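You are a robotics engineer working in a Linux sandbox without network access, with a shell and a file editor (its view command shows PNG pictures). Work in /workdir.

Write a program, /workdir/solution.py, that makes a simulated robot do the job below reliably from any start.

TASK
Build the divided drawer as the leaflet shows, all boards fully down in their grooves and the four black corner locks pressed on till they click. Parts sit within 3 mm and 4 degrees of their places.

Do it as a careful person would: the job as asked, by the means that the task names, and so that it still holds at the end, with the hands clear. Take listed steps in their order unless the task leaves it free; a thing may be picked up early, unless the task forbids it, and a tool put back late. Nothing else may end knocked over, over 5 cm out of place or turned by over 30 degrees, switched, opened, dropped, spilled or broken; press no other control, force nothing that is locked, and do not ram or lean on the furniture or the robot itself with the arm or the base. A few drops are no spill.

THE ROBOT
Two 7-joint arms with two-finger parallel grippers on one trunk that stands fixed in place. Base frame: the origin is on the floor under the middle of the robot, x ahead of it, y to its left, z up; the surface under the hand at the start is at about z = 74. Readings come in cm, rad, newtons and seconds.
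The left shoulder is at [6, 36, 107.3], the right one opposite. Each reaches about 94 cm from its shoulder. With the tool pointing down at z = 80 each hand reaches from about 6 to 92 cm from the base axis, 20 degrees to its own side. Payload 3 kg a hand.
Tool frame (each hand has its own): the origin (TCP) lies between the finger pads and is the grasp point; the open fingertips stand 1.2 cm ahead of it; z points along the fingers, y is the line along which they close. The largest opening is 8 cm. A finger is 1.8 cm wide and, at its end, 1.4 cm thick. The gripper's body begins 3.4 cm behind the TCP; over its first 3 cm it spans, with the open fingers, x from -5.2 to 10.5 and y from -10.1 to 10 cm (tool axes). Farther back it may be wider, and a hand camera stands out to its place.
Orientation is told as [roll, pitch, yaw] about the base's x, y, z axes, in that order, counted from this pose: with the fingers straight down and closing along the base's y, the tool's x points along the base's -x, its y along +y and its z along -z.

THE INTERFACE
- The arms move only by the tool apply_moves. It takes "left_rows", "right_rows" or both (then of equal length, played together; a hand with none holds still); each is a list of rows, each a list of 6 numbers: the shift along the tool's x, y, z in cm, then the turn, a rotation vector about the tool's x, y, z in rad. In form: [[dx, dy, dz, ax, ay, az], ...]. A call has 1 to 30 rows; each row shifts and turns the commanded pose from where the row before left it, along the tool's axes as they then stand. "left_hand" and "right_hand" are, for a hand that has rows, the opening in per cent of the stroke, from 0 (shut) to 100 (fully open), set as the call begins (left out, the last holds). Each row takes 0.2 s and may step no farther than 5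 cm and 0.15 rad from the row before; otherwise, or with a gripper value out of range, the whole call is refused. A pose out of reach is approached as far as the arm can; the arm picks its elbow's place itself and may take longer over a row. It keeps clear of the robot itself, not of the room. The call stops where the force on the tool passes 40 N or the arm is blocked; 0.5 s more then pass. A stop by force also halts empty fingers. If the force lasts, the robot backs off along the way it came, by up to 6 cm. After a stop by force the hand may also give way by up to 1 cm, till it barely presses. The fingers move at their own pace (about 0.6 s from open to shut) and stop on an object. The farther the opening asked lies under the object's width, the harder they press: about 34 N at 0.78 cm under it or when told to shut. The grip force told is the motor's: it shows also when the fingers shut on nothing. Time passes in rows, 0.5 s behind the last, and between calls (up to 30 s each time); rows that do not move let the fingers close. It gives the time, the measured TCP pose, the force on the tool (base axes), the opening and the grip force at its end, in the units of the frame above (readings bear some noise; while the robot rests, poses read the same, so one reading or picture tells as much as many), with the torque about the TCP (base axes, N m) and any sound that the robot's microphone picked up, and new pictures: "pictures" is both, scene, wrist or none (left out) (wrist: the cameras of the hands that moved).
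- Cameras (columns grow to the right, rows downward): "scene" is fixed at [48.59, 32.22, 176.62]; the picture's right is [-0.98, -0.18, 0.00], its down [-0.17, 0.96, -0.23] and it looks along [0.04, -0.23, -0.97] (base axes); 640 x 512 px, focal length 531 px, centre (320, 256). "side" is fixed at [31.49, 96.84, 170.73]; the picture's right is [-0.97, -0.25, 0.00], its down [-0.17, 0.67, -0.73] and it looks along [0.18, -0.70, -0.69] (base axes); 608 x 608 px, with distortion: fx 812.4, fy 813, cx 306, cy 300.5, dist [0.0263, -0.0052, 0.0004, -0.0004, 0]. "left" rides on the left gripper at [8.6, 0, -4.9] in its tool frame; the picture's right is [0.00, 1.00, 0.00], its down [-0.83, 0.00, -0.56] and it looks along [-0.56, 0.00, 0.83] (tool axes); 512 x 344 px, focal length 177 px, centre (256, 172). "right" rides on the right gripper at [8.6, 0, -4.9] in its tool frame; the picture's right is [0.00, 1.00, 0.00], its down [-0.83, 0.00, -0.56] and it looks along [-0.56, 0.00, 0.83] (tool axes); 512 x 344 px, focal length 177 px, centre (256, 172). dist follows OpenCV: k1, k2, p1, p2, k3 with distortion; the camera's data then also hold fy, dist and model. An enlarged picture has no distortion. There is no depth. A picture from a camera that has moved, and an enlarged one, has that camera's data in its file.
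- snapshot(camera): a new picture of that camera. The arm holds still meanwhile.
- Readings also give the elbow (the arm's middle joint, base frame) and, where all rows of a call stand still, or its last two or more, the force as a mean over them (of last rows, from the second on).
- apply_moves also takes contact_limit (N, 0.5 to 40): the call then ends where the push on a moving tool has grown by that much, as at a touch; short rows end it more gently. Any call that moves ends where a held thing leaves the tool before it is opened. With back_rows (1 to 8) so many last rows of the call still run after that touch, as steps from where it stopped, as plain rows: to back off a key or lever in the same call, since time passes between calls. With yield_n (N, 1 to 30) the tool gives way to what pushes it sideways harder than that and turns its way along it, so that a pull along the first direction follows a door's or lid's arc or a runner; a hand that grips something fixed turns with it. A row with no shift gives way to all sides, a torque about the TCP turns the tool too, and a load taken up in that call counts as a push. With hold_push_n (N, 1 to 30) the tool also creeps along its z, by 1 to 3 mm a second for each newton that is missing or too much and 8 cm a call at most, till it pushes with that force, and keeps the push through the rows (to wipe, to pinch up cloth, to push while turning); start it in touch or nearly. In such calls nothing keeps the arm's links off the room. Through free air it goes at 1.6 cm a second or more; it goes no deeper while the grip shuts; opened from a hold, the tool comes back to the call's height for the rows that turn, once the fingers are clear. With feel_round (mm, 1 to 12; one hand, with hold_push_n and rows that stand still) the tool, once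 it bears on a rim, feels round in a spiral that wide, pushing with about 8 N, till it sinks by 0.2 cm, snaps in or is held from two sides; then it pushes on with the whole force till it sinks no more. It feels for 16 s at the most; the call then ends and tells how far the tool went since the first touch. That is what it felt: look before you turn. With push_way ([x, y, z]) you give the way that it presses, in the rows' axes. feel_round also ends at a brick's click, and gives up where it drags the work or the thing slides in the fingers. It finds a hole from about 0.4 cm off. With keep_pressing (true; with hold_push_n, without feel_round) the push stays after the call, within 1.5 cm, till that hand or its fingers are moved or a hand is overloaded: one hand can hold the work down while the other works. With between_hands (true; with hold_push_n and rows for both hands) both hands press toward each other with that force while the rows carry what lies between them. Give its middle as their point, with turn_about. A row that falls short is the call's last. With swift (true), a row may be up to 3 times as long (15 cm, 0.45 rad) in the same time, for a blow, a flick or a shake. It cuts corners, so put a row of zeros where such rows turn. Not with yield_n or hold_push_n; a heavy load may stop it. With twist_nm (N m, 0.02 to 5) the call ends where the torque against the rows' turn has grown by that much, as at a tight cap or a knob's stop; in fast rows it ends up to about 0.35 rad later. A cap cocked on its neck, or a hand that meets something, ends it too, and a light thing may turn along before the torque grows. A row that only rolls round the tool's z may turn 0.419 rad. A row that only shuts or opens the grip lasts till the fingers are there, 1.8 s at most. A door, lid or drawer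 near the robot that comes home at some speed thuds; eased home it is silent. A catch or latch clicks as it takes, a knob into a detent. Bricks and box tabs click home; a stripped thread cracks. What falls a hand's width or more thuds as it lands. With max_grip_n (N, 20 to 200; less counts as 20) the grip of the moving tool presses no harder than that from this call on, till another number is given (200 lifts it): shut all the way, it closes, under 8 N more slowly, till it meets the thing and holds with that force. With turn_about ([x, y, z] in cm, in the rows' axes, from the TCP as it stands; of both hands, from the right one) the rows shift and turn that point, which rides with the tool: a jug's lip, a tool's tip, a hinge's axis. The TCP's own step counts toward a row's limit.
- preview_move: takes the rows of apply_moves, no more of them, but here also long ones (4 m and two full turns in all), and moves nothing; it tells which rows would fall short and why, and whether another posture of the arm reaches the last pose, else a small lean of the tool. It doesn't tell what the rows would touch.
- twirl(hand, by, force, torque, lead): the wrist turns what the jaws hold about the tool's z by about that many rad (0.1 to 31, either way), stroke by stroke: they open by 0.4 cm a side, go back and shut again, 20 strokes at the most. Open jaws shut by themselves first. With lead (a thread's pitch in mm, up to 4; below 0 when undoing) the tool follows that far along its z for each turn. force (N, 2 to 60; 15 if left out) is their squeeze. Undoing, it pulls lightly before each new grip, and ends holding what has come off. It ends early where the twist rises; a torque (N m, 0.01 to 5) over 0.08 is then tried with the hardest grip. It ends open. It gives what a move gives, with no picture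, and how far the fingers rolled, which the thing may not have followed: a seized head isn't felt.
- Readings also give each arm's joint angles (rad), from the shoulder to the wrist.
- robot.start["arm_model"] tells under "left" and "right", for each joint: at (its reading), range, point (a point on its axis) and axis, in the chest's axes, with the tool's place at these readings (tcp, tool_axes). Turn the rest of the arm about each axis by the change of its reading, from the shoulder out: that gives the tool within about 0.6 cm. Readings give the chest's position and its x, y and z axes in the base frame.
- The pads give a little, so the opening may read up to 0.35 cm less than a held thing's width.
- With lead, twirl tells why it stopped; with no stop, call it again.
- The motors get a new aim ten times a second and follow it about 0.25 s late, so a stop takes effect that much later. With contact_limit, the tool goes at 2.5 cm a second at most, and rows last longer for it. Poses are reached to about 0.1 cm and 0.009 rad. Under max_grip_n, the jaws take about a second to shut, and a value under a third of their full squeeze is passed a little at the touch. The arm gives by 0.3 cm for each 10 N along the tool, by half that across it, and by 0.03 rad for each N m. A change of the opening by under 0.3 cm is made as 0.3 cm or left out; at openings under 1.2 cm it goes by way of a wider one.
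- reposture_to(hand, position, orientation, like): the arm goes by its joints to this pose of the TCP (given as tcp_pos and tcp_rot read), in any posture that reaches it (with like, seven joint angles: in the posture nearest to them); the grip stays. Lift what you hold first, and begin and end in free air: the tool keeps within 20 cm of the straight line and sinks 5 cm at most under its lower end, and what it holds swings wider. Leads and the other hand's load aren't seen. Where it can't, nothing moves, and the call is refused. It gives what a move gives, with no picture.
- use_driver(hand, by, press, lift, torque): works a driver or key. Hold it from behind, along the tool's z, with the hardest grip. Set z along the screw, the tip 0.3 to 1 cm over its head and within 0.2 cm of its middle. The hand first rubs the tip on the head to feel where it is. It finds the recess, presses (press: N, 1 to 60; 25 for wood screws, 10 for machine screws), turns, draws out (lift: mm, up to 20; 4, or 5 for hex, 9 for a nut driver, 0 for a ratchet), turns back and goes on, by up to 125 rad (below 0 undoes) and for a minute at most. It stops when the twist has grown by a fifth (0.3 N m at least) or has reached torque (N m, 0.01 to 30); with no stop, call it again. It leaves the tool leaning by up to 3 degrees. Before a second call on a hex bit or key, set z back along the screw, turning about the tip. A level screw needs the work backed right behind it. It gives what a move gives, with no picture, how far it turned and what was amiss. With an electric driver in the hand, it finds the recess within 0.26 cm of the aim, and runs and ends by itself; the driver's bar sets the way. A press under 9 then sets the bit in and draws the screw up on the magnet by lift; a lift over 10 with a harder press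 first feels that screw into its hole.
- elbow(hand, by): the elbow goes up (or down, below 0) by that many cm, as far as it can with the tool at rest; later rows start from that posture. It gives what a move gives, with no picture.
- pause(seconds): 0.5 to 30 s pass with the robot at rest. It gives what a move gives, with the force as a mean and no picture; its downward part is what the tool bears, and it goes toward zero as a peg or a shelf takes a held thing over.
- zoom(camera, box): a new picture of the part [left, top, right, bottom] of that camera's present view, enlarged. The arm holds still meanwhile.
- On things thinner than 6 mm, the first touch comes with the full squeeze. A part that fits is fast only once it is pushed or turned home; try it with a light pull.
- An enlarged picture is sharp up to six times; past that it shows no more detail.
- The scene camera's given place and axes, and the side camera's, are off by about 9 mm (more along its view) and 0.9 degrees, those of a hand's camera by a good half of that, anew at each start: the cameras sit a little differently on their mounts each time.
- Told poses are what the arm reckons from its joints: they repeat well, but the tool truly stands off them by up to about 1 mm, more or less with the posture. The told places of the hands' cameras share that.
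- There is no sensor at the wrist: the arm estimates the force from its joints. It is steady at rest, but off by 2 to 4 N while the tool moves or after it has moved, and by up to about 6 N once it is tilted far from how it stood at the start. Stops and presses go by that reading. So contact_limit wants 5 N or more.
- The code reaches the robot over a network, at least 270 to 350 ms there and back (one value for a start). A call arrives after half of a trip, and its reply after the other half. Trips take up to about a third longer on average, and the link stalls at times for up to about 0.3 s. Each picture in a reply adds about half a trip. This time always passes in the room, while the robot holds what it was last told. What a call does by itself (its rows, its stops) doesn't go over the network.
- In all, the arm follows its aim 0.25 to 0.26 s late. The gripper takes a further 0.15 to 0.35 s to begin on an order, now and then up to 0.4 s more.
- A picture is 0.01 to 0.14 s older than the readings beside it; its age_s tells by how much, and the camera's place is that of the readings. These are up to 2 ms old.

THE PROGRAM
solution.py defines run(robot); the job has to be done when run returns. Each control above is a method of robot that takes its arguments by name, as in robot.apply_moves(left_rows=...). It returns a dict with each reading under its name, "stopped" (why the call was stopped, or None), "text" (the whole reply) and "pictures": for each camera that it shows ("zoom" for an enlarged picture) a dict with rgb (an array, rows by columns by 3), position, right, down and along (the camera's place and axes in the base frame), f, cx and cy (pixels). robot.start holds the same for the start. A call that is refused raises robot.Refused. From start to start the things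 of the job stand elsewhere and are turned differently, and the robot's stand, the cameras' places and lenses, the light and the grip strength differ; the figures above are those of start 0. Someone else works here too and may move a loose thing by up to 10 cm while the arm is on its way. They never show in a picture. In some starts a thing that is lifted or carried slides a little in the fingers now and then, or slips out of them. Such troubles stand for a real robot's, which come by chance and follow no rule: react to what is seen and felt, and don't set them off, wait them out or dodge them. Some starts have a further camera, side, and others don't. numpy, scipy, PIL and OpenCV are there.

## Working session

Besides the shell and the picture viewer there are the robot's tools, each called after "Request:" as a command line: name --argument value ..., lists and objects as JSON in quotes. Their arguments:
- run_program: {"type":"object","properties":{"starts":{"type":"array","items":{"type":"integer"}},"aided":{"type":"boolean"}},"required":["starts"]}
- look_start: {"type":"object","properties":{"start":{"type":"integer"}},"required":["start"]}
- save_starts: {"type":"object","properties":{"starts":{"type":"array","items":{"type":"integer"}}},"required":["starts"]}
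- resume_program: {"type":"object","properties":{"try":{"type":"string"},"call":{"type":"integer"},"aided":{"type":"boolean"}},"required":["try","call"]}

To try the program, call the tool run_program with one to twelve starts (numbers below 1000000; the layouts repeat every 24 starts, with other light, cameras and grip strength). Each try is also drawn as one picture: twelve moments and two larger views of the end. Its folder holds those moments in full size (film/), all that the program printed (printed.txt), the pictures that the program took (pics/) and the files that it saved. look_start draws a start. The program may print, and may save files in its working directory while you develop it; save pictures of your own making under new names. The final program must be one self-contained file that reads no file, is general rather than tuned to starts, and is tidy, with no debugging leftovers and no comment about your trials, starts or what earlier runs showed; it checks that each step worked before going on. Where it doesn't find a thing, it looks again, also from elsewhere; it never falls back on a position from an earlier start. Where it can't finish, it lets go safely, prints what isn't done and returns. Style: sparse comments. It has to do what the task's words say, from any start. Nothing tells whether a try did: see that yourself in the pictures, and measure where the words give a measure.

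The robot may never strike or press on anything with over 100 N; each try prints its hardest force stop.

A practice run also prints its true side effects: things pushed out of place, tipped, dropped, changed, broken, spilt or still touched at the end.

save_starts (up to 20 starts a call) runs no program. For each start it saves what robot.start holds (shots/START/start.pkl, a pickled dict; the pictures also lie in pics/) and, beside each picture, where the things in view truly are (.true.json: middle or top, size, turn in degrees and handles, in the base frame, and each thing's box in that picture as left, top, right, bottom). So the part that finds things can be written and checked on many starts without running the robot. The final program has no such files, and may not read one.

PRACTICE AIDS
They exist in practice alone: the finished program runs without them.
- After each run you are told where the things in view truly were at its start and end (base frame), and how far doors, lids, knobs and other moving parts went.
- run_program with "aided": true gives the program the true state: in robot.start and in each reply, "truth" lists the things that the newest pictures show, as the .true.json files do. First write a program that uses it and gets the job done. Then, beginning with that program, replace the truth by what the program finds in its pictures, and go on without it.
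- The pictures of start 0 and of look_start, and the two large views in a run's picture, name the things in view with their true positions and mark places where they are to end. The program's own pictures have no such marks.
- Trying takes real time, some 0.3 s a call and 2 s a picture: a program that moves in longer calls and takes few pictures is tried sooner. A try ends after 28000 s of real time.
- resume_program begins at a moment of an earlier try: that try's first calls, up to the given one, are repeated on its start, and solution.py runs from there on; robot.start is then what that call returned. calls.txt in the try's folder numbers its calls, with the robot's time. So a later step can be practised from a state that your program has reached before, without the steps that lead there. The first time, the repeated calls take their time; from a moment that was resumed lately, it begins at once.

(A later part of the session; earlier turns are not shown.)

```bash
cd /workdir; cat src/a_geom.py src/b_shapes.py
```

```text
"""Builds the divided drawer: front, back, long dividers, short dividers, corner locks.

Lengths are in cm. Poses are 4x4 matrices in the robot's base frame. The drawer's own frame lies on
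the table under the middle of its inside, with x from the front to the back.
"""
import copy
import functools
import itertools
from collections import Counter, namedtuple

import cv2
import numpy as np
from scipy import ndimage
from scipy.spatial import cKDTree
from scipy.spatial.transform import Rotation

UP = np.array([0.0, 0.0, 1.0])
FLIP = np.diag([-1.0, 1.0, -1.0])


class Trouble(Exception):
    """A step could not be done."""


# ---------------------------------------------------------------- poses

def pose(rot=None, pos=(0, 0, 0)):
    T = np.eye(4)
    if rot is not None:
        T[:3, :3] = rot
    T[:3, 3] = pos
    return T


def turn(vector):
    return cv2.Rodrigues(np.array(vector, float))[0]


def planar(x, y, z=0.0, yaw=0.0):
    return pose(turn([0, 0, yaw]), (x, y, z))


def rolled(angle, height):
    """A turn about a line along x at this height."""
    return planar(0, 0, height) @ pose(turn([angle, 0, 0])) @ planar(0, 0, -height)


def twist(v):
    return pose(turn(v[3:]), v[:3])


def untwist(T):
    return np.r_[T[:3, 3], Rotation.from_matrix(T[:3, :3]).as_rotvec()]


def inv(T):
    return pose(T[:3, :3].T, -T[:3, :3].T @ T[:3, 3])


def apply(T, points):
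    return np.asarray(points, float) @ T[:3, :3].T + T[:3, 3]


def shifted(T, by):
    return pose(T[:3, :3], T[:3, 3] + by)


def raised(T, height):
    return shifted(T, UP * height)


def apart(a, b, points):
    return np.linalg.norm(apply(a, points) - apply(b, points), axis=-1).max()


def unit(vectors):
    return vectors / (np.linalg.norm(vectors, axis=-1, keepdims=True) + 1e-9)


def heading(T):
    return np.arctan2(T[1, 0], T[0, 0])


def levelled(T, z):
    return planar(T[0, 3], T[1, 3], z, heading(T))


def wrap(angle):
    return (angle + np.pi) % (2 * np.pi) - np.pi


def tool_pose(pos, yaw=0.0, tilt=0.0):
    """Fingers down, turned by yaw; a positive tilt raises the camera."""
    return pose(turn([0, 0, yaw]) @ turn([0, tilt, 0]) @ FLIP, pos)


# ---------------------------------------------------------------- shapes of the parts

class Shape:
    """Sharp edges, for finding a thing in pictures, and boxes that fill it."""

    def __init__(self, edges=(), boxes=()):
        self.edges = np.array(edges, float).reshape(-1, 2, 3)
        self.boxes = np.sort(np.array(boxes, float).reshape(-1, 2, 3), axis=1)
        self._samples = self._skin = None

    def __add__(self, other):
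        return Shape(np.r_[self.edges, other.edges], np.r_[self.boxes, other.boxes])

    def at(self, T):
        return Shape(apply(T, self.edges), apply(T, self.boxes))

    def samples(self):
        """Points along the edges, their directions and their edges' numbers."""
        if self._samples is None:
            span = self.edges[:, 1] - self.edges[:, 0]
            length = np.linalg.norm(span, axis=1)
            count = np.maximum(1, (length / 0.1).astype(int))
            ids = np.repeat(np.arange(len(count)), count)
            along = np.concatenate([(np.arange(n) + 0.5) / n for n in count])
            inner = (np.minimum(along, 1 - along) * length[ids] > 0.1) | (abs(along - 0.5) < 0.26)
            ids, along = ids[inner], along[inner]
            self._samples = self.edges[ids, 0] + span[ids] * along[:, None], span[ids] / length[ids, None], ids
        return self._samples

    def skin(self):
        """Points all over the boxes' faces."""
        if self._skin is None:
            faces = []
            for low, high in self.boxes:
                pitch = 0.8 if (high - low).min() < 5 else 1.3
                axes = (np.linspace(a, b, int((b - a) / pitch) + 2) for a, b in zip(low, high))
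                grid = np.array(list(itertools.product(*axes)))
                faces.append(grid[((grid == low) | (grid == high)).any(1)])
            self._skin = np.concatenate(faces)
        return self._skin


def outline(corners, z):
    return [[(*a, z), (*b, z)] for a, b in zip(corners, corners[1:] + corners[:1])]


def uprights(corners, z0, z1):
    return [[(*c, z0), (*c, z1)] for c in corners]


def block(x0, x1, y0, y1, z0, z1):
    corners = [(x0, y0), (x1, y0), (x1, y1), (x0, y1)]
    return Shape(outline(corners, z1) + uprights(corners, z0, z1), [[(x0, y0, z0), (x1, y1, z1)]])


def grooved(x0, x1, plain, face, z0, z1, grooves):
    """An upright board along x, with grooves (middle, width, mouth, foot, depth) in its face at y = face."""
    inward = np.sign(plain - face)
    top, lips, boxes, start = [(x0, plain), (x0, face)], [], [], x0
    for middle, width, mouth, foot, depth in sorted(grooves):
        y = face + inward * depth
        top += [(middle - mouth / 2, face), (middle - foot / 2, y), (middle + foot / 2, y), (middle + mouth / 2, face)]
        lips += [(middle - width / 2, face), (middle + width / 2, face)]
        boxes += [[(start, plain, z0), (middle - width / 2, face, z1)],
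                  [(middle - width, plain, z0), (middle + width, y, z1)]]
        start = middle + width / 2
    top += [(x1, face), (x1, plain)]
    boxes.append([(start, plain, z0), (x1, face, z1)])
    ends = [(x0, plain), (x0, face), (x1, face), (x1, plain)]
    return Shape(outline(top, z1) + uprights(lips, z0 + 0.3, z1 - 0.4) + uprights(ends, z0 + 0.3, z1), boxes)


TABLE = 74.0
FLOOR, RIM, STUD_TOP = 0.8, 6.2, 6.9
CROSSINGS, LANES = (-5.6, 0.0, 5.6), (-6.6, 0.0, 6.6)
STUDS = ((11.8, 14.05), (11.8, -14.05), (-10.8, 13.8), (-10.8, -13.8))
LOCK_RADIUS, LOCK_HEIGHT = 1.1, 1.25


def narrow_grooves(places):
    return [(x, 0.7, 0.94, 0.94, 0.4) for x in places]


def base_shape():
    shape = Shape([[(x, -13.2, FLOOR), (x, 13.2, FLOOR)] for x in (-11.2, 13.6)],
                  [[(-11.2, -13.2, 0), (13.6, 13.2, FLOOR)]])
    for s in (-1, 1):
        shape += grooved(-11.2, 13.6, s * 14.4, s * 13.2, 0, RIM,
                         narrow_grooves(CROSSINGS) + [(11.8, 1.3, 1.54, 1.54, 0.4)])
        stops = (-11.2, -5.95, -5.25, -0.35, 0.35, 5.25, 5.95, 11.15, 12.45, 13.6)
        shape += Shape([[(a, s * 13.2, FLOOR), (b, s * 13.2, FLOOR)] for a, b in zip(stops[::2], stops[1::2])])
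        y = s * 13.8
        tail = [(-11.2, y - 0.25), (-12.1, y - 0.55), (-12.1, y + 0.55), (-11.2, y + 0.25)]
        shape += Shape(uprights(tail[1:3], 0.3, RIM - 0.4), [[(-12.1, y - 0.3, 0), (-11.2, y + 0.3, RIM - 0.3)]])
    return shape + Shape(boxes=[[(x - 0.2, y - 0.2, RIM), (x + 0.2, y + 0.2, STUD_TOP)] for x, y in STUDS])


def notched(half, places):
    """The upper half of a divider with notches, and the lower half."""
    upper = Shape(boxes=[[(-half, -0.3, 0), (half, 0.3, 2.3)]])
    stops = [-half] + [x + d for x in places for d in (-0.35, 0.35)] + [half]
    for a, b in zip(stops[::2], stops[1::2]):
        left, right = a + 0.12 * (a > -half), b - 0.12 * (b < half)
        upper += Shape(outline([(left, -0.3), (right, -0.3), (right, 0.3), (left, 0.3)], 4.6)
                       + uprights([(a, -0.3), (b, -0.3), (b, 0.3), (a, 0.3)], 2.3, 4.3),
                       [[(a, -0.3, 0), (b, 0.3, 4.6)]])
    return upper, Shape(block(-half, half, -0.3, 0.3, 2.3, 0).edges)


def foot(length, thickness):
    return Shape(block(-length / 2, length / 2, -thickness / 2, thickness / 2, 0, 0).edges[:4])


class Kind:
    """A sort of part. Its frame lies at the middle of its foot, with x along it.

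    shape has the edges that show while it stands among others, whole has them all.
    """

    def __init__(self, name, size, shape, whole=None, holds=(), reversible=False):
        self.name, self.shape, self.holds, self.reversible = name, shape, holds, reversible
        self.length, self.thickness, self.height = size
        self.whole = whole or shape + foot(self.length, self.thickness)


BASE = base_shape()
FRONT = Kind("front", (31.2, 1.8, 6.2), grooved(
    -15.6, 15.6, 0.9, -0.9, 0, 6.2, narrow_grooves(LANES) + [(x, 0.6, 0.6, 1.25, 0.95) for x in (-13.8, 13.8)])
    + Shape(boxes=[[(-0.9, 0.9, 2.2), (0.9, 2.8, 4.0)]]), holds=(4.9, -3.3, -4.9))
BACK = Kind("back", (27.0, 1.2, 5.4), grooved(-13.5, 13.5, -0.6, 0.6, 0, 5.4, narrow_grooves(LANES)),
            holds=(4.9, -3.3, -4.9))
LONG = Kind("long divider", (27.0, 0.6, 4.6), notched(13.5, LANES)[0], sum(notched(13.5, LANES), Shape()),
            (4.7, -2.8, -4.7), True)
SHORT = Kind("short divider", (23.0, 0.6, 4.6), block(-11.5, 11.5, -0.3, 0.3, 0, 4.6),
             sum(notched(11.5, CROSSINGS), Shape()).at(rolled(np.pi, 2.3)), (3.3, 2.0, -2.8), True)

SEATS = ([(FRONT, planar(-12.1, 0, 0, np.pi / 2)), (BACK, planar(11.8, 0, FLOOR, np.pi / 2))]
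         + [(LONG, planar(x, 0, FLOOR, np.pi / 2)) for x in CROSSINGS] + [(SHORT, planar(0, y, FLOOR)) for y in LANES])

SHELF = 0.5
HOLDERS = ((((FRONT, 5.85), (BACK, 1.15), (LONG, -2.55), (LONG, -5.95)), 10.9, 8.1),
           (((LONG, 5.25), (SHORT, 1.75), (SHORT, -1.75), (SHORT, -5.25)), 9.4, 7.45))


def holder_shape(slots, half_x, half_y):
    shape = block(-half_x, half_x, -half_y, half_y, 0, SHELF)
    stops = [-half_y] + sorted(y + s * (kind.thickness / 2 + 0.05) for kind, y in slots for s in (-1, 1)) + [half_y]
    for s in (-1, 1):
        for a, b in zip(stops[::2], stops[1::2]):
            comb = block(s * (half_x - 1.8), s * half_x, a, b, SHELF, 1.9)
            shape += Shape(comb.edges[:4], comb.boxes)
    return shape


def circle(radius):
    return [(radius * np.cos(a), radius * np.sin(a)) for a in np.arange(16) * np.pi / 8]


def lock_shape():
    ring = circle(LOCK_RADIUS)
    return Shape(outline(ring, LOCK_HEIGHT) + outline(ring, 0.16),
                 [[(-x * 0.97, -y * 0.97, 0), (x * 0.97, y * 0.97, LOCK_HEIGHT)] for x, y in ring[1:4]])


def leaflet_shape():
    corners = [(-9.6, -21, 0.7), (-9.6, 21, 0.7), (5.25, 21, 26.4), (5.25, -21, 26.4)]
    return Shape(list(zip(corners, corners[1:] + corners[:1])),
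                 [[(-9.6 + 0.578 * z, -21, z), (9.6, 21, z + 1.2)] for z in np.arange(0, 26, 1.2)])


PALM = Shape(boxes=[[(-2.1, -10.2, -6.5), (2.1, 10.2, -3.4)], [(-2.8, -10.2, -14.5), (2.8, 10.2, -6.5)],
                    [(-5.2, -1.6, -8.6), (-2.1, 1.6, -4.2)], [(7.4, -1.5, -8.2), (10.6, 1.5, -4.6)],
                    [(2.8, -1.0, -10.3), (7.6, 1.0, -6.8)], [(-4.6, -4.6, -22.0), (4.6, 4.6, -9.5)]])
WRIST = np.array([(5.6 * np.cos(a), y, 5.6 * np.sin(a)) for a in np.arange(24) * np.pi / 12
                  for y in np.arange(-6, 13.5, 1.2)])
TRUNK = Shape(boxes=[[(-150, -150, 50), (150, 150, TABLE)]]
              + [[(6 - a, y - b, 50), (6 + a, y + b, 116)] for y in (-36, 36)
                 for a, b in ((12, 6), (9.5, 9.5), (6, 12))])
LOCK = Kind("corner lock", (2 * LOCK_RADIUS, 2 * LOCK_RADIUS, LOCK_HEIGHT), lock_shape())
LEAFLET = leaflet_shape()


@functools.lru_cache
def fingers(gap, margin=0.0):
    parts = ((0.9, 0, 1.4, -0.9, 1.2), (1.0, 0, 2.1, -2.0, -0.9), (1.1, 0.2, 2.8, -3.4, -2.0))
    boxes = Shape(boxes=[[(-x, s * (gap / 2 + inner), z0), (x, s * (gap / 2 + outer), z1)]
                         for x, inner, outer, z0, z1 in parts for s in (-1, 1)]).boxes
    return Shape(boxes=boxes + [[-margin], [margin]])
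```

```bash
cd /workdir; cat src/c_vision.py
```

```text
# ---------------------------------------------------------------- fitting shapes to pictures

SLANTS = 12


class Lens:
    """How a camera truly sits against its told place, and how well shapes agree with its pictures then."""

    def __init__(self, shift, angle):
        self.T = np.eye(4)
        self.home = np.eye(4)
        self.sigma = np.repeat([shift, angle], 3)
        self.quality = None


class Body:
    """A shape at a pose; sigma tells how far each of its six freedoms may lie from where it began."""

    def __init__(self, shape, T, sigma=None):
        self.shape, self.T, self.home = shape, T.copy(), T.copy()
        self.sigma = None if sigma is None else np.array(sigma, float)


class View:
    def __init__(self, picture, lens, blockers=(), camera=None):
        self.rgb = np.asarray(picture["rgb"])
        self.f, self.cx, self.cy = picture["f"], picture["cx"] - 0.5, picture["cy"] - 0.5
        if picture.get("dist") is not None:
            K = np.array([[self.f, 0, self.cx], [0, picture.get("fy", self.f), self.cy], [0, 0, 1]])
            plain = np.array([[self.f, 0, self.cx], [0, self.f, self.cy], [0, 0, 1]])
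            self.rgb = cv2.undistort(self.rgb, K, np.array(picture["dist"], float), None, plain)
        self.height, self.width = self.rgb.shape[:2]
        self.tone = cv2.GaussianBlur(np.log(self.rgb.astype(np.float32) + 40), (0, 0), 0.7)
        self.light = cv2.GaussianBlur((self.rgb.astype(np.float32) / 255) ** 2.2, (0, 0), 0.7)
        axes = np.array([picture["right"], picture["down"], picture["along"]]).T
        self.told = pose(Rotation.from_matrix(axes).as_matrix(), picture["position"])
        self.lens, self.blockers, self.camera = lens, list(blockers), camera
        self._ridges = self._distances = None

    @property
    def T(self):
        return self.told @ self.lens.T

    def project(self, points):
        q = apply(inv(self.T), points)
        depth = np.maximum(q[..., 2:], 1e-3)
        return q[..., :2] / depth * self.f + (self.cx, self.cy), q

    def shows(self, points, border=3):
        uv, q = self.project(points)
        return ((q[..., 2] > 1) & (uv[..., 0] > border) & (uv[..., 0] < self.width - 1 - border)
                & (uv[..., 1] > border) & (uv[..., 1] < self.height - 1 - border))

    def onto(self, uv, z):
        """Where the rays through these pixels meet the level z."""
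        uv = np.asarray(uv, float)
        rays = np.insert((uv - (self.cx, self.cy)) / self.f, 2, 1, axis=-1) @ self.T[:3, :3].T
        return self.T[:3, 3] + rays * ((z - self.T[2, 3]) / rays[..., 2:])

    def sample(self, uv, image):
        uv = np.asarray(uv, np.float32)
        flat = uv.reshape(-1, 2)
        grid = np.pad(flat, ((0, -len(flat) % 1024), (0, 0))).reshape(-1, 1024, 2)
        out = cv2.remap(image, grid, None, cv2.INTER_LINEAR, borderMode=cv2.BORDER_REPLICATE)
        return out.reshape(grid.shape[0] * 1024, -1)[:len(flat)].reshape(uv.shape[:-1] + (-1,))

    def bare(self, points, bodies):
        """Tells for each point whether its pixel is in the picture and clear of the bodies' outlines."""
        mask = np.ones((self.height, self.width), np.uint8)
        for body in [*bodies, *self.blockers]:
            for box in body.shape.boxes:
                uv, q = self.project(apply(body.T, list(itertools.product(*box.T))))
                if q[:, 2].min() > 0.3:
                    cv2.fillConvexPoly(mask, cv2.convexHull(np.int32(uv.round())), 0)
        return self.shows(points, 1) & (self.sample(self.project(points)[0], mask)[..., 0] > 0)

    def ridges(self):
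        """The pixels on edges, as rows of (column, row, slant of the normal, weight)."""
        if self._ridges is None:
            grey = self.tone.mean(2, keepdims=True)
            layers = np.concatenate([grey, 1.7 * (self.tone - grey)], 2)
            gx, gy = (cv2.Sobel(layers, cv2.CV_32F, k, 1 - k, scale=0.125) for k in (1, 0))
            xx, xy, yy = (gx * gx).sum(2), (gx * gy).sum(2), (gy * gy).sum(2)
            strength = np.sqrt(np.hypot(xx - yy, 2 * xy))
            slant = np.arctan2(2 * xy, xx - yy) / 2
            pixels = np.stack(np.meshgrid(np.arange(self.width), np.arange(self.height)), -1)
            across = np.stack([np.cos(slant), np.sin(slant)], -1)
            ridge = strength > max(0.025, 3 * np.median(strength))
            for side in (-1, 1):
                ridge &= strength >= self.sample(pixels + side * across, strength)[..., 0]
            self._ridges = np.c_[pixels[ridge], slant[ridge], (strength / (strength + 0.03))[ridge]]
        return self._ridges

    def only(self, keep):
        """The same view with some of its ridges."""
        view = copy.copy(self)
        view._ridges, view._distances = self.ridges()[keep], None
        return view

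    def nearness(self, radius):
        """For each slant and pixel: how near an edge of that slant lies, less what clutter would give."""
        if self._distances is None:
            blanks = np.ones((SLANTS, self.height, self.width), np.uint8)
            u, v, slant, _ = self.ridges().T
            for k, blank in enumerate(blanks):
                blank[np.int32(v), np.int32(u)] = abs(wrap(2 * slant - 2 * np.pi * k / SLANTS)) > 6.0 / SLANTS
            self._distances = np.float16([cv2.distanceTransform(b, cv2.DIST_L2, 3).clip(0, 200) for b in blanks])
        near = np.maximum(0, 1 - (np.float32(self._distances) / radius) ** 2)
        near -= 0.7 * near.mean(0)
        near[:, (0, -1), :] = near[:, :, (0, -1)] = 0
        return near


def snapshot(robot, camera, lens, blockers=()):
    return View(robot.snapshot(camera=camera)["pictures"][camera], lens, blockers, camera)


def zoom(robot, view, points, most):
    """An enlarged picture of a present view that holds the points."""
    size = np.array([view.width, view.height])
    uv = np.clip(view.project(np.reshape(points, (-1, 3)))[0], 0, size)
    extent = size * np.clip((np.ptp(uv, axis=0) / size).max(), 1 / most, 1)
    corner = np.clip((uv.min(0) + uv.max(0) - extent) / 2, 0, size - extent)
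    reply = robot.zoom(camera=view.camera, box=[*corner.tolist(), *(corner + extent).tolist()])
    return View(reply["pictures"]["zoom"], view.lens, view.blockers)


def hidden(points, eye, bodies):
    covered = np.zeros(len(points), bool)
    for body in bodies:
        if not len(body.shape.boxes) or not len(points):
            continue
        back = inv(body.T)
        p = apply(back, points).astype(np.float32)
        ray = apply(back, eye).astype(np.float32) - p
        ray[abs(ray) < 1e-6] = 1e-6
        boxes = (body.shape.boxes + [[0.02], [-0.02]]).astype(np.float32)
        enter, leave = np.float32(0), np.float32(1)
        for k in range(3):
            a, b = ((boxes[None, :, side, k] - p[:, k, None]) / ray[:, k, None] for side in (0, 1))
            enter, leave = np.maximum(enter, np.minimum(a, b)), np.minimum(leave, np.maximum(a, b))
        covered |= (enter < leave).any(1)
    return covered


class Marks:
    """The points on a body's edges that a view shows."""

    def __init__(self, view, body, others=(), spacing=5.0):
        self.view, self.body = view, body
        points, along, ids = body.shape.samples()
        world = apply(body.T, points)
        keep = np.flatnonzero(view.shows(world))
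        if len(keep):
            uv = view.project(world[keep])[0]
            step = np.r_[0, np.minimum(np.linalg.norm(np.diff(uv, axis=0), axis=1), spacing)]
            cell = np.cumsum(step) // spacing + ids[keep] * 1e6
            first = np.flatnonzero(np.r_[True, np.diff(cell) != 0])
            keep = keep[(first + np.r_[first[1:], len(keep)] - 1) // 2]
            ahead = view.project(apply(body.T, points[keep] + along[keep] * 0.1))[0] - view.project(world[keep])[0]
            length = np.linalg.norm(np.diff(body.shape.edges, axis=1)[ids[keep], 0], axis=1)
            keep = keep[np.linalg.norm(ahead, axis=1) * length * 10 > 3.5]
            keep = keep[~hidden(world[keep], view.T[:3, 3], [body, *others, *view.blockers])]
        self.points, self.along, self.ids = points[keep], along[keep], ids[keep]

    def __len__(self):
        return len(self.points)

    def place(self, T=None):
        """Pixels, normals in the picture and camera coordinates."""
        T = self.body.T if T is None else T
        uv, q = self.view.project(apply(T, self.points))
        d = self.view.project(apply(T, self.points + self.along * 0.02))[0] - uv
        d /= np.linalg.norm(d, axis=1, keepdims=True) + 1e-9
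        return uv, np.c_[-d[:, 1], d[:, 0]], q

    def profiles(self, reach, image):
        """Edge strength across each mark, in steps of half a pixel out to reach pixels."""
        uv, normal, _ = self.place()
        offsets = np.arange(-2 * reach - 2, 2 * reach + 3) / 2
        tangent = np.c_[normal[:, 1], -normal[:, 0]]
        line = uv[:, None] + normal[:, None] * offsets[:, None]
        strip = sum(self.view.sample(line + k * tangent[:, None], image) for k in (-1.4, 0, 1.4)) / 3
        slope = (strip[:, 3:-1] - strip[:, 1:-3]) + (strip[:, 4:] - strip[:, :-4]) / 2
        grey = slope.mean(2, keepdims=True)
        return np.sqrt(grey[..., 0] ** 2 + 3 * ((slope - grey) ** 2).sum(2)) / 2

    def match(self, reach):
        """Finds the likeliest edge near each mark."""
        uv, self.normal, _ = self.place()
        self.reach, width = reach, int(np.ceil(reach)) + 1
        strength, light = self.profiles(width, self.view.tone), self.profiles(width, self.view.light)
        offsets = np.arange(-2 * width + 1, 2 * width) / 2
        before, here, after = strength[:, :-2], strength[:, 1:-1], strength[:, 2:]
        peak = (here >= before) & (here > after) & (here > 0.012) & (abs(offsets) <= reach)
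        merit = peak * here / (here + 0.05) * np.exp(-0.5 * (offsets / (0.6 * reach)) ** 2)
        rows, best = np.arange(len(uv)), merit.argmax(1)
        found = merit[rows, best] > 0
        self.weight = found * here[rows, best] / (here[rows, best] + 0.03)
        for _ in range(2):  # a blurred edge is steepest at its true place in linear light only
            best = np.clip(best + light[rows[:, None], best[:, None] + (0, 1, 2)].argmax(1) - 1, 0, len(offsets) - 1)
        a, b, c = light[rows[:, None], best[:, None] + (0, 1, 2)].T
        offset = offsets[best] + np.clip(0.25 * (a - c) / np.minimum(a - 2 * b + c, -1e-9), -0.25, 0.25)
        self.found = uv + self.normal * np.where(found, offset, 0)[:, None]

    def residuals(self):
        uv, _, q = self.place()
        pull = self.view.f / q[:, 2:] * np.c_[self.normal, -(self.normal * q[:, :2]).sum(1) / q[:, 2]]
        own = pull @ (self.view.T[:3, :3].T @ self.body.T[:3, :3])
        return (((uv - self.found) * self.normal).sum(1),
                np.c_[own, np.cross(self.points, own)], -np.c_[pull, np.cross(q, pull)])

    def support(self, within=1.0):
        """How well each mark lies on an edge, from 0 to 1."""
        self.match(3.0)
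        return self.weight * np.exp(-0.5 * (self.residuals()[0] / within) ** 2)


def mark(views, bodies, others=()):
    marks = [Marks(v, b, [o for o in [*bodies, *others] if o is not b]) for v in views for b in bodies]
    return [m for m in marks if len(m)]


def settle(marks, free):
    """Moves the free bodies and lenses so that the marks fall on the edges matched to them."""
    slot = {id(thing): slice(6 * i, 6 * i + 6) for i, thing in enumerate(free)}
    for _ in range(3):
        H, g = np.zeros((6 * len(free),) * 2), np.zeros(6 * len(free))
        for thing in free:
            s = slot[id(thing)]
            H[s, s] += np.diag(thing.sigma ** -2.0)
            g[s] += untwist(inv(thing.home) @ thing.T) / thing.sigma ** 2
        for m in marks:
            r, by_body, by_lens = m.residuals()
            J = np.zeros((len(r), len(g)))
            for thing, part in ((m.body, by_body), (m.view.lens, by_lens)):
                if id(thing) in slot:
                    J[:, slot[id(thing)]] = part
            w = m.weight / (1 + (r / (0.35 * m.reach)) ** 2) ** 2 / (0.3 + 0.05 * np.bincount(m.ids)[m.ids])
            H += J.T @ (J * w[:, None])
            g += J.T @ (w * r)
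        step = -np.linalg.solve(H, g)
        for thing in free:
            thing.T = thing.T @ twist(step[slot[id(thing)]])


def fit(views, bodies, others=(), lenses=(), reach=(0.3, 0.2, 0.12, 0.06)):
    """Draws bodies and lenses onto the edges within each reach in turn. Returns how well they then agree."""
    marks = []
    for stage, width in enumerate(reach):
        if stage % 2 == 0:
            marks = mark(views, bodies, others)
        if not marks:
            return 0.0
        for m in marks:
            m.match(float(np.clip(width * m.view.f / np.median(m.place()[2][:, 2]), 1.5, 40)))
        settle(marks, [b for b in bodies if b.sigma is not None] + list(lenses))
    return agreement(marks)


def agreement(marks):
    if not marks:
        return 0.0
    support = np.concatenate([m.support(max(0.8, m.view.f / 600)) for m in marks])
    return float(support.sum() / (len(support) + 10))


def span(half, step):
    return np.arange(-round(half / step), round(half / step) + 1) * step


def search(views, shape, frames, grid, grain, count=1):
    """The likeliest poses of a shape among the frames, each shifted over a grid (x, y, z) in the middle one's axes."""
    points, along, _ = shape.samples()
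    level = np.flatnonzero(abs(along[:, 2]) < 0.95)
    level = level[np.linspace(0, len(level) - 1, min(len(level), int(200 / grain ** 0.7))).astype(int)]
    middle = frames[len(frames) // 2]
    shifts = np.array(list(itertools.product(*grid))) @ middle[:3, :3].T
    score = np.zeros((len(frames), len(shifts)), np.float32)
    for view in views:
        back = inv(view.T)
        moves = (shifts @ back[:3, :3].T).astype(np.float32)
        field = view.nearness(max(1.5, 1.3 * grain * view.f / np.linalg.norm(view.T[:3, 3] - middle[:3, 3])))
        for k, T in enumerate(frames):
            seen = back @ T
            p, d = apply(seen, points[level]).astype(np.float32), (along[level] @ seen[:3, :3].T).astype(np.float32)
            depth = np.maximum(p[:, 2] + moves[:, 2:], 0.1)
            x, y = (p[:, 0] + moves[:, :1]) / depth, (p[:, 1] + moves[:, 1:2]) / depth
            slant = np.arctan2(x * d[:, 2] - d[:, 0], d[:, 1] - y * d[:, 2])
            bins = np.rint(slant * (SLANTS / np.pi)).astype(np.int32) % SLANTS
            u = np.clip(x * view.f + (view.cx + 0.5), 0, view.width - 1).astype(np.int32)
            v = np.clip(y * view.f + (view.cy + 0.5), 0, view.height - 1).astype(np.int32)
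            score[k] += field[bins, v, u].mean(1)
    cube = score.reshape([len(frames)] + [len(g) for g in grid])
    peaks = np.argwhere((cube >= ndimage.maximum_filter(cube, 5)).reshape(score.shape))
    peaks = peaks[np.argsort(-score[tuple(peaks.T)])[:count]]
    return [shifted(frames[k], shifts[i]) for k, i in peaks]


def turned(T, half, step):
    return [T @ planar(0, 0, 0, a) for a in span(half, step)]


def home_in(views, shape, T, others=(), within=1.5, depth=0.0):
    """Fits a shape that stands on the table near T. Returns how well it agrees, and its pose."""
    T = search(views, shape, turned(T, 0.07, 0.0175), (span(within, 0.3), span(within, 0.3), span(depth, 0.6)), 0.3)[0]
    body = Body(shape, T, [1, 1, 0.1 + depth, 0.003 + 0.01 * depth, 0.003 + 0.01 * depth, 0.05])
    return fit(views, [body], others, reach=(0.4, 0.3, 0.15, 0.08)), body.T


def locate(views, shape, T, within, angle, others=(), depth=0.0, count=4):
    """Looks for a shape on the table round T. Returns (agreement, pose) pairs, the best first."""
    grain = 0.8 if max(within) < 20 else 1.2
    rough = search(views, shape, turned(T, angle, grain / 12), (span(within[0], grain), span(within[1], grain), [0]),
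                   grain, 12 * count)
    rough = itertools.islice((guess for guess in rough if not overlaps(shape, guess, others)), count)
    return sorted((home_in(views, shape, guess, others, 2 * grain, depth) for guess in rough),
                  key=lambda found: -found[0])


def overlaps(shape, T, bodies):
    """Tells whether a shape would stand in good part where one of the bodies stands."""
    for body in bodies:
        low, high = body.shape.boxes[:, 0, :2].min(0), body.shape.boxes[:, 1, :2].max(0)
        p = apply(inv(body.T) @ T, shape.samples()[0][::20])[:, :2]
        if abs(body.T[2, 3] - TABLE) < 1 and ((p > low) & (p < high)).all(1).mean() > 0.25:
            return True
    return False


def calibrate(views, body, lens):
    """Finds how a camera sits, and the body's place with it if that is free, from views of the body."""
    for within, depth in ((3.0, 1.8), (1.5, 0.6)):
        found, marks = [home_in([view], body.shape, body.T, within=within, depth=depth) for view in views], []
        for view, (score, T) in zip(views, found):
            m = Marks(view, Body(body.shape, T))
            if len(m) and score >= 0.75 * max(f[0] for f in found):
                m.match(2.0)
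                m.body, m.reach = body, 100
                marks.append(m)
        settle(marks, [lens] + [body] * (body.sigma is not None))
    return fit(views, [body], lenses=[lens], reach=(0.5, 0.4, 0.3, 0.2, 0.12, 0.06))


def clearance(points, bodies):
    """The least distance from the points to the bodies; below zero inside one."""
    least = 5.0
    for body in bodies:
        low, high = body.shape.boxes[:, 0], body.shape.boxes[:, 1]
        p = apply(inv(body.T), points)
        p = p[((p > low.min(0) - least) & (p < high.max(0) + least)).all(1)][:, None]
        if len(p):
            out = np.maximum(low - p, p - high)
            least = min(least, (np.linalg.norm(np.maximum(out, 0), axis=2) + np.minimum(out.max(2), 0)).min())
    return least
```

```bash
cd /workdir; cat src/d_arm.py src/e_bench.py
```

```text
# ---------------------------------------------------------------- the arms

class Lost(Trouble):
    """A part isn't where it should be. T is the pose at which it was last known."""

    def __init__(self, kind, T):
        super().__init__(f"the {kind.name} got lost")
        self.kind, self.T = kind, T


class Stuck(Trouble):
    """A hand, or what it holds, doesn't get to a pose."""


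class Arm:
    STROKE = 8.0
    STRETCH, WRIST_BACK, WRIST_OFFSET = 71.9, 20.7, 8.8
    ROLL_RANGE = np.radians(164)

    def __init__(self, robot, side):
        self.robot, self.side = robot, side
        self.sign = 1 if side == "left" else -1
        self.shoulder = np.array(robot.start["chest position"]) + (6, 36 * self.sign, 0)
        self.gate = tool_pose((36, 45 * self.sign, TABLE + 38), 0.4 * self.sign)
        self.rest = tool_pose((12, 69 * self.sign, TABLE + 38), 1.2 * self.sign)
        self.lens, self.parked = Lens(0.6, 0.015), False
        self.load, self.sounds, self.shunned = None, "", []
        self.read(robot.start)
        self.easy_joints = list(self.joints)
        self.eye = View(robot.start["pictures"][side], self.lens)
        self.eye.told = inv(self.T) @ self.eye.told

    def read(self, reply):
        rot = Rotation.from_euler("xyz", reply[self.side + "_tcp_rot"]).as_matrix() @ FLIP
        self.T = pose(rot, reply[self.side + "_tcp_pos"])
        self.gap, self.joints = reply[self.side + "_finger_gap"], reply[self.side + "_joint angles"]
        self.force = np.array(reply.get(self.side + "_mean force") or reply[self.side + "_wrist_force"])
        self.sounds += " ".join(line for line in reply.get("text", "").splitlines() if line.startswith("heard"))

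    def roll(self, T):
        """The middle of the wrist's range of yaw at this place, and the tool's yaw from it."""
        out = T[:3, 3] - self.WRIST_BACK * T[:3, 2] - self.shoulder
        middle = np.arctan2(out[1], out[0]) - self.sign * np.pi / 4
        return middle, wrap(np.arctan2(-T[0, 1], T[1, 1]) - middle)

    def yaw(self, T):
        return sum(self.roll(T))

    def wrist(self, T):
        """The wrist's frame for a pose of the tool, with y along its housing."""
        out = T[:3, 3] - self.WRIST_BACK * T[:3, 2] - self.shoulder
        side = out - (out @ T[:3, 2]) * T[:3, 2]
        side /= np.linalg.norm(side) + 1e-9
        return pose(np.c_[side, self.sign * np.cross(T[:3, 2], side), T[:3, 2]],
                    self.shoulder + out - self.WRIST_OFFSET * side)

    def room(self, T, skin, bodies):
        """How far the wrist and the points that ride with the tool stay from the bodies, the table and the trunk."""
        return clearance(np.r_[apply(T, skin), apply(self.wrist(T), WRIST)], [*bodies, Body(TRUNK, np.eye(4))])

    def slack(self, T):
        """How many cm the arm has to spare at this pose; the wrist's roll counts a cm for five degrees."""
        out = T[:3, 3] - self.WRIST_BACK * T[:3, 2] - self.shoulder
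        along = out @ T[:3, 2]
        stretch = np.hypot(along, np.sqrt(max(out @ out - along ** 2, 0)) - self.WRIST_OFFSET)
        return min(self.STRETCH - stretch, stretch - 20, np.degrees(self.ROLL_RANGE - abs(self.roll(T)[1])) / 5)

    def strain(self, *poses):
        """A cost for poses near the end of the arm's range, or near one that failed."""
        least = min(self.slack(T) for T in poses)
        failures = sum(apart(poses[0], raised(T, poses[0][2, 3] - T[2, 3]), np.eye(3) * 10) < 1.5 for T in self.shunned)
        return np.inf if least < 0.05 else 6 * max(0, 1 - least / 5) ** 2 + 4 * failures

    def between(self, a, b, share):
        yaw_a, yaw_b = self.yaw(a), self.yaw(b)
        lean_a, lean_b = turn([0, 0, -yaw_a]) @ a[:3, :3], turn([0, 0, -yaw_b]) @ b[:3, :3]
        lean = lean_a @ turn(share * untwist(pose(lean_a.T @ lean_b))[3:])
        return pose(turn([0, 0, yaw_a + share * (yaw_b - yaw_a)]) @ lean, a[:3, 3] + share * (b[:3, 3] - a[:3, 3]))

    def steps(self, poses, step=4.0):
        path = [poses[0]]
        for a, b in zip(poses, poses[1:]):
            angle = 8 * np.linalg.norm(untwist(inv(a) @ self.between(a, b, 1 / 8))[3:])
            count = int(np.ceil(max(apart(a, b, (0, 0, 0)) / step, angle / min(0.13, step / 25), 1) - 1e-6))
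            path += [self.between(a, b, (k + 1) / count) for k in range(count)]
        return path

    def rows(self, poses, step):
        path = self.steps([self.T, *poses], step)
        return [untwist(inv(a) @ b).tolist() for a, b in zip(path, path[1:])]

    def reaches(self, *poses):
        reply = self.robot.preview_move(**{self.side + "_rows": self.rows(poses, 10.0)[:30]})
        return self.side + " hand would fall short" not in reply

    def move(self, *poses, opening=None, step=4.0, guard=None, **options):
        """Goes through the poses. Returns why it was stopped, if it was."""
        rows = self.rows(poses, step) + [[0.0] * 6] * (2 if poses else 1)
        if guard is not None:
            options["contact_limit"] = guard
        if opening is not None:
            options[self.side + "_hand"] = float(np.clip(100 * opening / self.STROKE, 0, 100))
        for first in range(0, len(rows), 30):
            reply = self.robot.apply_moves(**{self.side + "_rows": rows[first:first + 30]}, **options)
            self.read(reply)
            if self.load is not None and self.gap < self.load.kind.thickness - 0.45 - 0.15 * (self.load.kind is LOCK):
                load, self.load = self.load, None
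                print(f"The {load.kind.name} slipped out of the {self.side} hand.")
                raise Lost(load.kind, self.T @ load.T)
            if reply["stopped"]:
                return reply["stopped"]
        return None

    def lower(self, by, step, guard=None):
        return self.move(raised(self.T, -by), step=step, guard=guard)

    def twisted(self):
        return abs(self.joints[2]) > 1.2 and self.T[2, 2] < -0.85

    def straighten(self):
        """Brings the elbow back on top, with the tool at the gate or, if need be, farther out."""
        for T in (self.gate, shifted(self.gate, (20, -5 * self.sign, 0)), shifted(self.gate, (10, -5 * self.sign, 15))):
            self.move(T)
            angles = Rotation.from_matrix(T[:3, :3] @ FLIP).as_euler("xyz")
            try:
                return self.read(self.robot.reposture_to(hand=self.side, position=T[:3, 3].tolist(),
                                                         orientation=angles.tolist(), like=self.easy_joints))
            except self.robot.Refused:
                continue

    def release(self, opening):
        self.load = None
        for _ in range(3):
            if not self.move(opening=opening) and self.gap > opening - 0.3:
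                return
            self.lower(-0.2, 0.2)

    def align(self, goal, held, length, tolerance):
        """Brings a thing that rides with the tool to its place in spite of sticky joints, within (along, across)."""
        ends = [(length / 2, 0, 0), (-length / 2, 0, 0)]
        for attempt in range(10):
            miss = abs(apply(inv(goal @ held) @ self.T @ held, ends) - ends).max(0)
            error = (miss / (*tolerance, 0.25)).max()
            if error < 1 + max(0, attempt - 3) / 6:
                break
            self.move(self.between(self.T, goal, 1.0 if miss.max() > 0.3 else 0.7), step=1.5)
        return error

    def sees(self, T, points):
        """The share of the points that the camera would show, clear of the fingers, with the tool at T."""
        local = apply(inv(T), points)
        return (self.eye.shows(local, 8) & (self.eye.project(local)[0][:, 1] < 0.72 * self.eye.height)).mean()

    def skin(self, opening=None):
        parts = [PALM.skin(), fingers(self.gap if opening is None else opening).skin()]
        return np.concatenate(parts + ([apply(self.load.T, self.load.kind.shape.skin())] if self.load else []))

    def bodies(self, T):
        """The hand and its wrist, as obstacles to the other hand."""
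        return [Body(PALM + fingers(self.gap), T), Body(Shape(boxes=[[WRIST.min(0), WRIST.max(0)]]), self.wrist(T))]

    def look(self):
        own = Body(fingers(self.gap, 0.12) + Shape(boxes=[[(-3.0, -10, -9), (3.0, 10, -3.6)]]), self.T)
        held = [Body(self.load.kind.shape, self.T @ self.load.T)] if self.load else []
        return snapshot(self.robot, self.side, self.lens, [own] + held)

    def look_closely(self, points, most):
        view = self.look()
        points = points[view.shows(points, -20)]
        return [view, zoom(self.robot, view, points, most)] if len(points) else [view]


def from_tool(view):
    """A hand's picture, placed in the frame of its tool."""
    own, moved = view.blockers[0], copy.copy(view)
    moved.told, moved.blockers = inv(own.T) @ view.told, [Body(own.shape, np.eye(4))]
    return moved


class Load:
    """A part in a hand: its kind, its pose in the tool frame, and the tool's pose where it was taken."""

    def __init__(self, kind, T, origin):
        self.kind, self.T, self.origin = kind, T, origin


# ---------------------------------------------------------------- the work place

class Stand:
    """The drawer or a holder, with the parts in it as (kind, pose in its frame)."""

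    def __init__(self, name, bare, parts=()):
        self.name, self.bare, self.parts = name, bare, list(parts)
        self.T = self.home = self.sigma = None
        self.shape = self.without(None)

    def without(self, part):
        return sum((p[0].shape.at(p[1]) for p in self.parts if p is not part), self.bare)

    def add(self, kind, T):
        self.parts.append((kind, T))
        self.shape = self.without(None)

    def remove(self, part):
        self.parts = [p for p in self.parts if p is not part]
        self.shape = self.without(None)

    def level(self):
        return levelled(self.T, self.T[2, 3])


def corners(body):
    boxes = body.shape.boxes
    return apply(body.T, list(itertools.product(*zip(boxes[:, 0].min(0), boxes[:, 1].max(0)))))


class Bench:
    def __init__(self, robot):
        self.robot = robot
        self.arms = [Arm(robot, "left"), Arm(robot, "right")]
        self.lens = Lens(1.0, 0.02)
        self.drawer = Stand("drawer", BASE)
        self.holders = [Stand("holder", holder_shape(*h), [(kind, planar(0, y, SHELF)) for kind, y in h[0]])
                        for h in HOLDERS]
        self.leaflets, self.fallen, self.locks, self.misses = [], [], [], []
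        self.table_colour, self.lock_fell = None, False

    def stands(self, but=None):
        return [s for s in [self.drawer, *self.holders] if s.T is not None and s is not but]

    def things(self, but=None):
        return self.stands(but) + self.leaflets + [part for part in self.fallen + self.locks if part is not but]

    # moving about

    def cruise(self):
        """The height over which the hands are clear of all parts."""
        return max([TABLE + STUD_TOP] + [corners(board)[:, 2].max() for board in self.fallen]) + 1.6

    def route(self, arm, start, goal, skin):
        """A way over the parts and round the leaflets, with the room that it leaves."""
        height = self.cruise() + (1.0 if arm.load else 0.0)  # a load may sag in the fingers
        a, b = (raised(T, max(0, height - apply(T, skin)[:, 2].min())) for T in (start, goal))
        middle = arm.between(a, b, 0.5)
        dip = max(0, height - apply(middle, skin)[:, 2].min())
        a, b = raised(a, dip), raised(b, dip)
        inward = (arm.shoulder - middle[:3, 3]) * (1, 1, 0)
        tall = self.leaflets + [body for other in self.arms if other is not arm and other.load
                                for body in other.bodies(other.T)]

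        def room(poses):
            return min(min(arm.slack(T), arm.room(T, skin, tall)) for T in poses)

        wanted, best = min(2.0, room([a, b]) - 0.2), None
        for pull, rise in ((0, 0), (6, 0), (12, 0), (18, 0), (12, 12)):
            back = pull * unit(inward) + rise * UP
            way = [a, *(shifted(arm.between(a, b, share), back) for share in (0.2, 0.8) if pull), b]
            left = room(arm.steps(way, 3.0))
            if best is None or left > best[0]:
                best = left, way + [goal]
            if left >= wanted:
                break
        return best

    def travel(self, arm, goal, opening=None):
        for attempt in range(3):
            self.use(arm)
            way = self.route(arm, arm.T, goal, arm.skin())[1]
            stopped = arm.move(*way, opening=opening, step=3.0 if arm.load else 4.0)
            if apart(arm.T, goal, np.eye(3) * 10) < 0.8 and (attempt or arm.load or not arm.twisted()):
                return
            if stopped:
                arm.lower(-3, 1.0)
            elif arm.load and arm.twisted():
                self.straighten(arm)
        arm.shunned.append(goal)
        raise Stuck(f"the {arm.side} hand doesn't get to its place")

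    def park(self, arm):
        if not arm.parked:
            way = self.route(arm, arm.T, arm.gate, arm.skin())[1]
            arm.move(raised(way[0], 3), *way[1:], arm.rest)
            arm.parked = True

    def use(self, arm):
        """Gives this arm the room to work in."""
        for other in self.arms:
            if other is not arm:
                self.park(other)
        self.wake(arm)

    def wake(self, arm):
        if arm.parked or arm.twisted() and not arm.load:
            self.straighten(arm)

    def straighten(self, arm):
        if not arm.parked:
            arm.move(*self.route(arm, arm.T, arm.gate, arm.skin())[1])
        arm.parked = False
        arm.straighten()

    def vantages(self, arm, points, heights, tilts):
        """Tool poses from which the camera shows the points, as (cost, pose), the best first."""
        centre, found = np.mean(points, axis=0), []
        inward = (arm.shoulder - centre) * (1, 1, 0)
        for yaw, tilt, height, pull in itertools.product(np.arange(18) * np.pi / 9, tilts, heights, range(0, 41, 5)):
            eye = tool_pose((0, 0, 0), yaw, tilt) @ arm.eye.T
            ray = eye[:3, :3] @ (0, -0.3, 1)
            T = tool_pose(centre + ray * height / ray[2] - eye[:3, 3] + pull * unit(inward), yaw, tilt)
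            cost = arm.strain(T) + 0.06 * pull + 8 * (1 - arm.sees(T, points))
            if cost < 9:
                found.append((cost, T))
        return sorted(found, key=lambda f: f[0])

    def first_free(self, arm, choices):
        skin = arm.skin()
        for _, T in choices:
            if apply(T, skin)[:, 2].min() > self.cruise() and arm.room(T, skin, self.leaflets) > 2.5:
                return T
        return None

    def aside(self, arm, T, offsets):
        """The easiest free pose beside T along the tool's y, far rather than near, or T itself."""
        choices = [(arm.strain(T @ planar(0, y)) - 0.2 * abs(y), T @ planar(0, y)) for y in offsets]
        found = self.first_free(arm, sorted((c for c in choices if np.isfinite(c[0])), key=lambda c: c[0]))
        return T if found is None else found

    def viewpoint(self, arm, eye, points):
        """A pose that brings the camera as near to eye as the arm can and shows the points, or None."""
        inward, choices = (arm.shoulder - eye) * (1, 1, 0), []
        for yaw, tilt, pull in itertools.product(np.arange(18) * np.pi / 9, (0.1, 0.45), range(0, 25, 4)):
            T = tool_pose(eye + pull * unit(inward), yaw, tilt)
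            T = shifted(T, T[:3, 3] - (T @ arm.eye.T)[:3, 3])
            cost = arm.strain(T) + 0.25 * pull + 8 * (1 - arm.sees(T, points)) + 0.3 * abs(arm.yaw(T) - arm.yaw(arm.T))
            if cost < 11:
                choices.append((cost, T))
        return self.first_free(arm, sorted(choices, key=lambda c: c[0]))

    def lookout(self, arm, points, height, yaw, screens=()):
        """A pose near this yaw from which the camera shows the points past the screens, or None."""
        choices = [(cost + 0.2 * abs(arm.yaw(T) - yaw), T)
                   for cost, T in self.vantages(arm, points, [height], (0.1, 0.45))
                   if not hidden(points, (T @ arm.eye.T)[:3, 3], screens).any()]
        return self.first_free(arm, sorted(choices, key=lambda f: f[0]))

    def overlook(self, arm, points, height=40):
        """A picture of the points from well above, or None if this hand can't get one."""
        T = self.lookout(arm, points, height, arm.yaw(arm.T))
        if T is None:
            return None
        self.travel(arm, T)
        return arm.look()

    def nearest_arms(self, point):
        return sorted(self.arms, key=lambda arm: np.linalg.norm(arm.shoulder - point))

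    def clear_scene(self):
        for arm in self.arms:
            self.park(arm)
        return snapshot(self.robot, "scene", self.lens)

    # finding the parts

    def ready(self, arm):
        """Learns how a hand's camera sits, by looking at the drawer from several sides."""
        self.use(arm)
        if arm.lens.quality:
            return []
        for _ in range(2):
            views, points = [], corners(self.drawer)
            for k, quarter in enumerate((0, 1, -1, -2) if arm.sign < 0 else (-1, -2, 0, 1)):
                choices = self.vantages(arm, points, ((30,), (22,))[k % 2], ((0.0, 0.2), (0.35,))[k // 2])
                offs = [abs(arm.roll(T)[1] - (quarter + 0.5) * 1.4) for _, T in choices]
                T = self.first_free(arm, [choice for choice, off in zip(choices, offs) if off < 0.6])
                if T is not None:
                    self.travel(arm, T)
                    views.append(arm.look())
            if len(views) < 2:
                raise Trouble(f"the {arm.side} hand can't look at the drawer")
            arm.lens.T = np.eye(4)
            found = [f for view in views
                     for f in locate([view], self.drawer.shape, self.drawer.T, (11, 11), 0.3, depth=1.2, count=2)]
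            guesses = [levelled(max(found, key=lambda f: f[0])[1], TABLE)]
            if not self.drawer.parts:
                guesses.append(guesses[0] @ planar(2.4, 0, 0, np.pi))
            results = []
            for guess in guesses:
                arm.lens.T, body = np.eye(4), Body(self.drawer.shape, guess, [3, 3, 0.1, 0.002, 0.002, 0.1])
                results.append((calibrate(views, body, arm.lens), arm.lens.T, body.T))
            quality, arm.lens.T, T = max(results, key=lambda r: r[0])
            singly = [home_in([view], self.drawer.shape, T)[0] for view in views]
            if quality > 0.4 and quality > 0.9 * np.mean(singly):
                arm.lens.quality, self.drawer.T = quality, T
                return views
            arm.lens.T = np.eye(4)
            self.find(self.drawer)
        raise Trouble(f"the {arm.side} camera doesn't show the drawer clearly")

    def wide_views(self):
        """Pictures of the whole table, first by the fixed camera, then by the hands."""
        yield self.clear_scene()
        for arm in self.arms:
            for x, y in ((58, 10), (55, 45)):
                view = self.overlook(arm, np.array([[x, arm.sign * y, TABLE]]), 48)
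                if view is not None:
                    yield view

    def find(self, stand, views=()):
        """Looks for a stand all over the table."""
        others, best = self.stands(stand), (0.45, None)
        for seen in itertools.chain([views] if views else [], ([view] for view in self.wide_views())):
            rough = not all(view.lens.quality for view in seen)
            for view in seen[:3]:
                found = locate([view], stand.shape, planar(62, 0, TABLE), (38, 78), np.pi, others, 3.0 * rough, 6)
                if not rough:
                    found = [home_in(seen, stand.shape, T @ planar(0, 0, 0, a), others) for _, T in found[:2]
                             for a in (0, np.pi)]
                best = max([best, *found], key=lambda f: f[0])
                if best[1] is not None and best[0] > 0.88 * np.mean([v.lens.quality or 0.5 for v in seen]):
                    stand.T = levelled(best[1], TABLE)
                    return
        if best[1] is None:
            raise Trouble(f"the {stand.name} isn't to be seen")
        stand.T = levelled(best[1], TABLE)

    def find_leaflets(self, views):
        """Finds the stands with white sheets that face the robot."""
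        self.leaflets, others = [], self.stands()
        guesses = [T for view in views for _, T in locate([view], LEAFLET, planar(80, 0, TABLE), (40, 80), 1.3, others)]
        for score, T in sorted((home_in(views, LEAFLET, T, others) for T in guesses), key=lambda f: -f[0]):
            sheet = apply(T, [(-9.6 + 0.578 * z, y, z + 0.7) for z in range(2, 25, 3) for y in range(-19, 20, 3)])
            colours = np.concatenate([v.sample(v.project(sheet[v.shows(sheet)])[0], v.rgb) / self.table(v)
                                      for v in views if v.shows(sheet).any()] or [np.zeros((1, 3))])
            room = min(clearance(apply(other.T, other.shape.skin()), [Body(LEAFLET, T)])
                       for other in others + self.leaflets)
            new = all(apart(T, other.T, (0, 0, 0)) > 15 for other in self.leaflets)
            if score > 0.35 and (colours.min(1) > 1.1).mean() > 0.35 and room > -0.3 and new:
                self.leaflets.append(Body(LEAFLET, T))

    def table(self, view):
        """The table's colour in a picture, taken round the drawer."""
        spots = apply(self.drawer.T, [(x, y, 0) for x in (-20, -18, -16, 15.5, 17) for y in range(-36, 30, 3)])
        spots = spots[view.shows(spots)]
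        spots = spots[~hidden(spots, view.T[:3, 3], self.things() + view.blockers)]
        if len(spots) > 10:
            self.table_colour = np.median(view.sample(view.project(spots)[0], view.rgb), axis=0) + 1.0
        return np.full(3, 140.0) if self.table_colour is None else self.table_colour

    def survey(self):
        for arm in self.arms:
            arm.move(shifted(arm.T, (-8, 0, max(0, TABLE + 38 - arm.T[2, 3]))))
        scene = self.clear_scene()
        self.find(self.drawer, [scene])
        self.find_leaflets([scene])
        views = self.ready(self.nearest_arms(self.drawer.T[:3, 3])[0])
        self.drawer.home = self.drawer.level()
        quality = calibrate([scene], Body(BASE, self.drawer.T), self.lens)
        if quality > 0.35:
            self.lens.quality = quality
            views.insert(0, scene)
        for holder in self.holders:
            self.find(holder, views)
        fit([scene], [Body(s.shape, s.T) for s in self.stands()], lenses=[self.lens], reach=(0.6, 0.4, 0.3, 0.2))
        self.find_leaflets(views)

    def track(self, arm, stand, views):
        """Updates a stand's place from a hand's pictures, or looks for it anew. Tells whether it was where known."""
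        others, known = self.stands(stand), stand.T
        score, T = home_in(views, stand.shape, known, others, within=0.6)
        if score < 0.9 * arm.lens.quality:
            for _, guess in locate(views[:1], stand.shape, known, (11, 11), 0.5, others, count=3)[:2]:
                other = home_in(views, stand.shape, guess, others, within=0.6)
                if other[0] > score + 0.04:
                    score, T = other
        if score > 0.6 * arm.lens.quality and apart(T, known, [(10, 0, 0), (-10, 0, 0)]) < 1.0:
            stand.T = T
            return True
        view = self.overlook(arm, corners(stand), 34)
        found = locate([view], stand.shape, known, (14, 14), 0.8, others) if view else []
        if found and found[0][0] > 0.8 * arm.lens.quality:
            stand.T = found[0][1]
        else:
            self.find(stand)
        if apart(stand.T, known, (0, 0, 0)) > 1.5:
            stand.home = stand.level()
        return False
```

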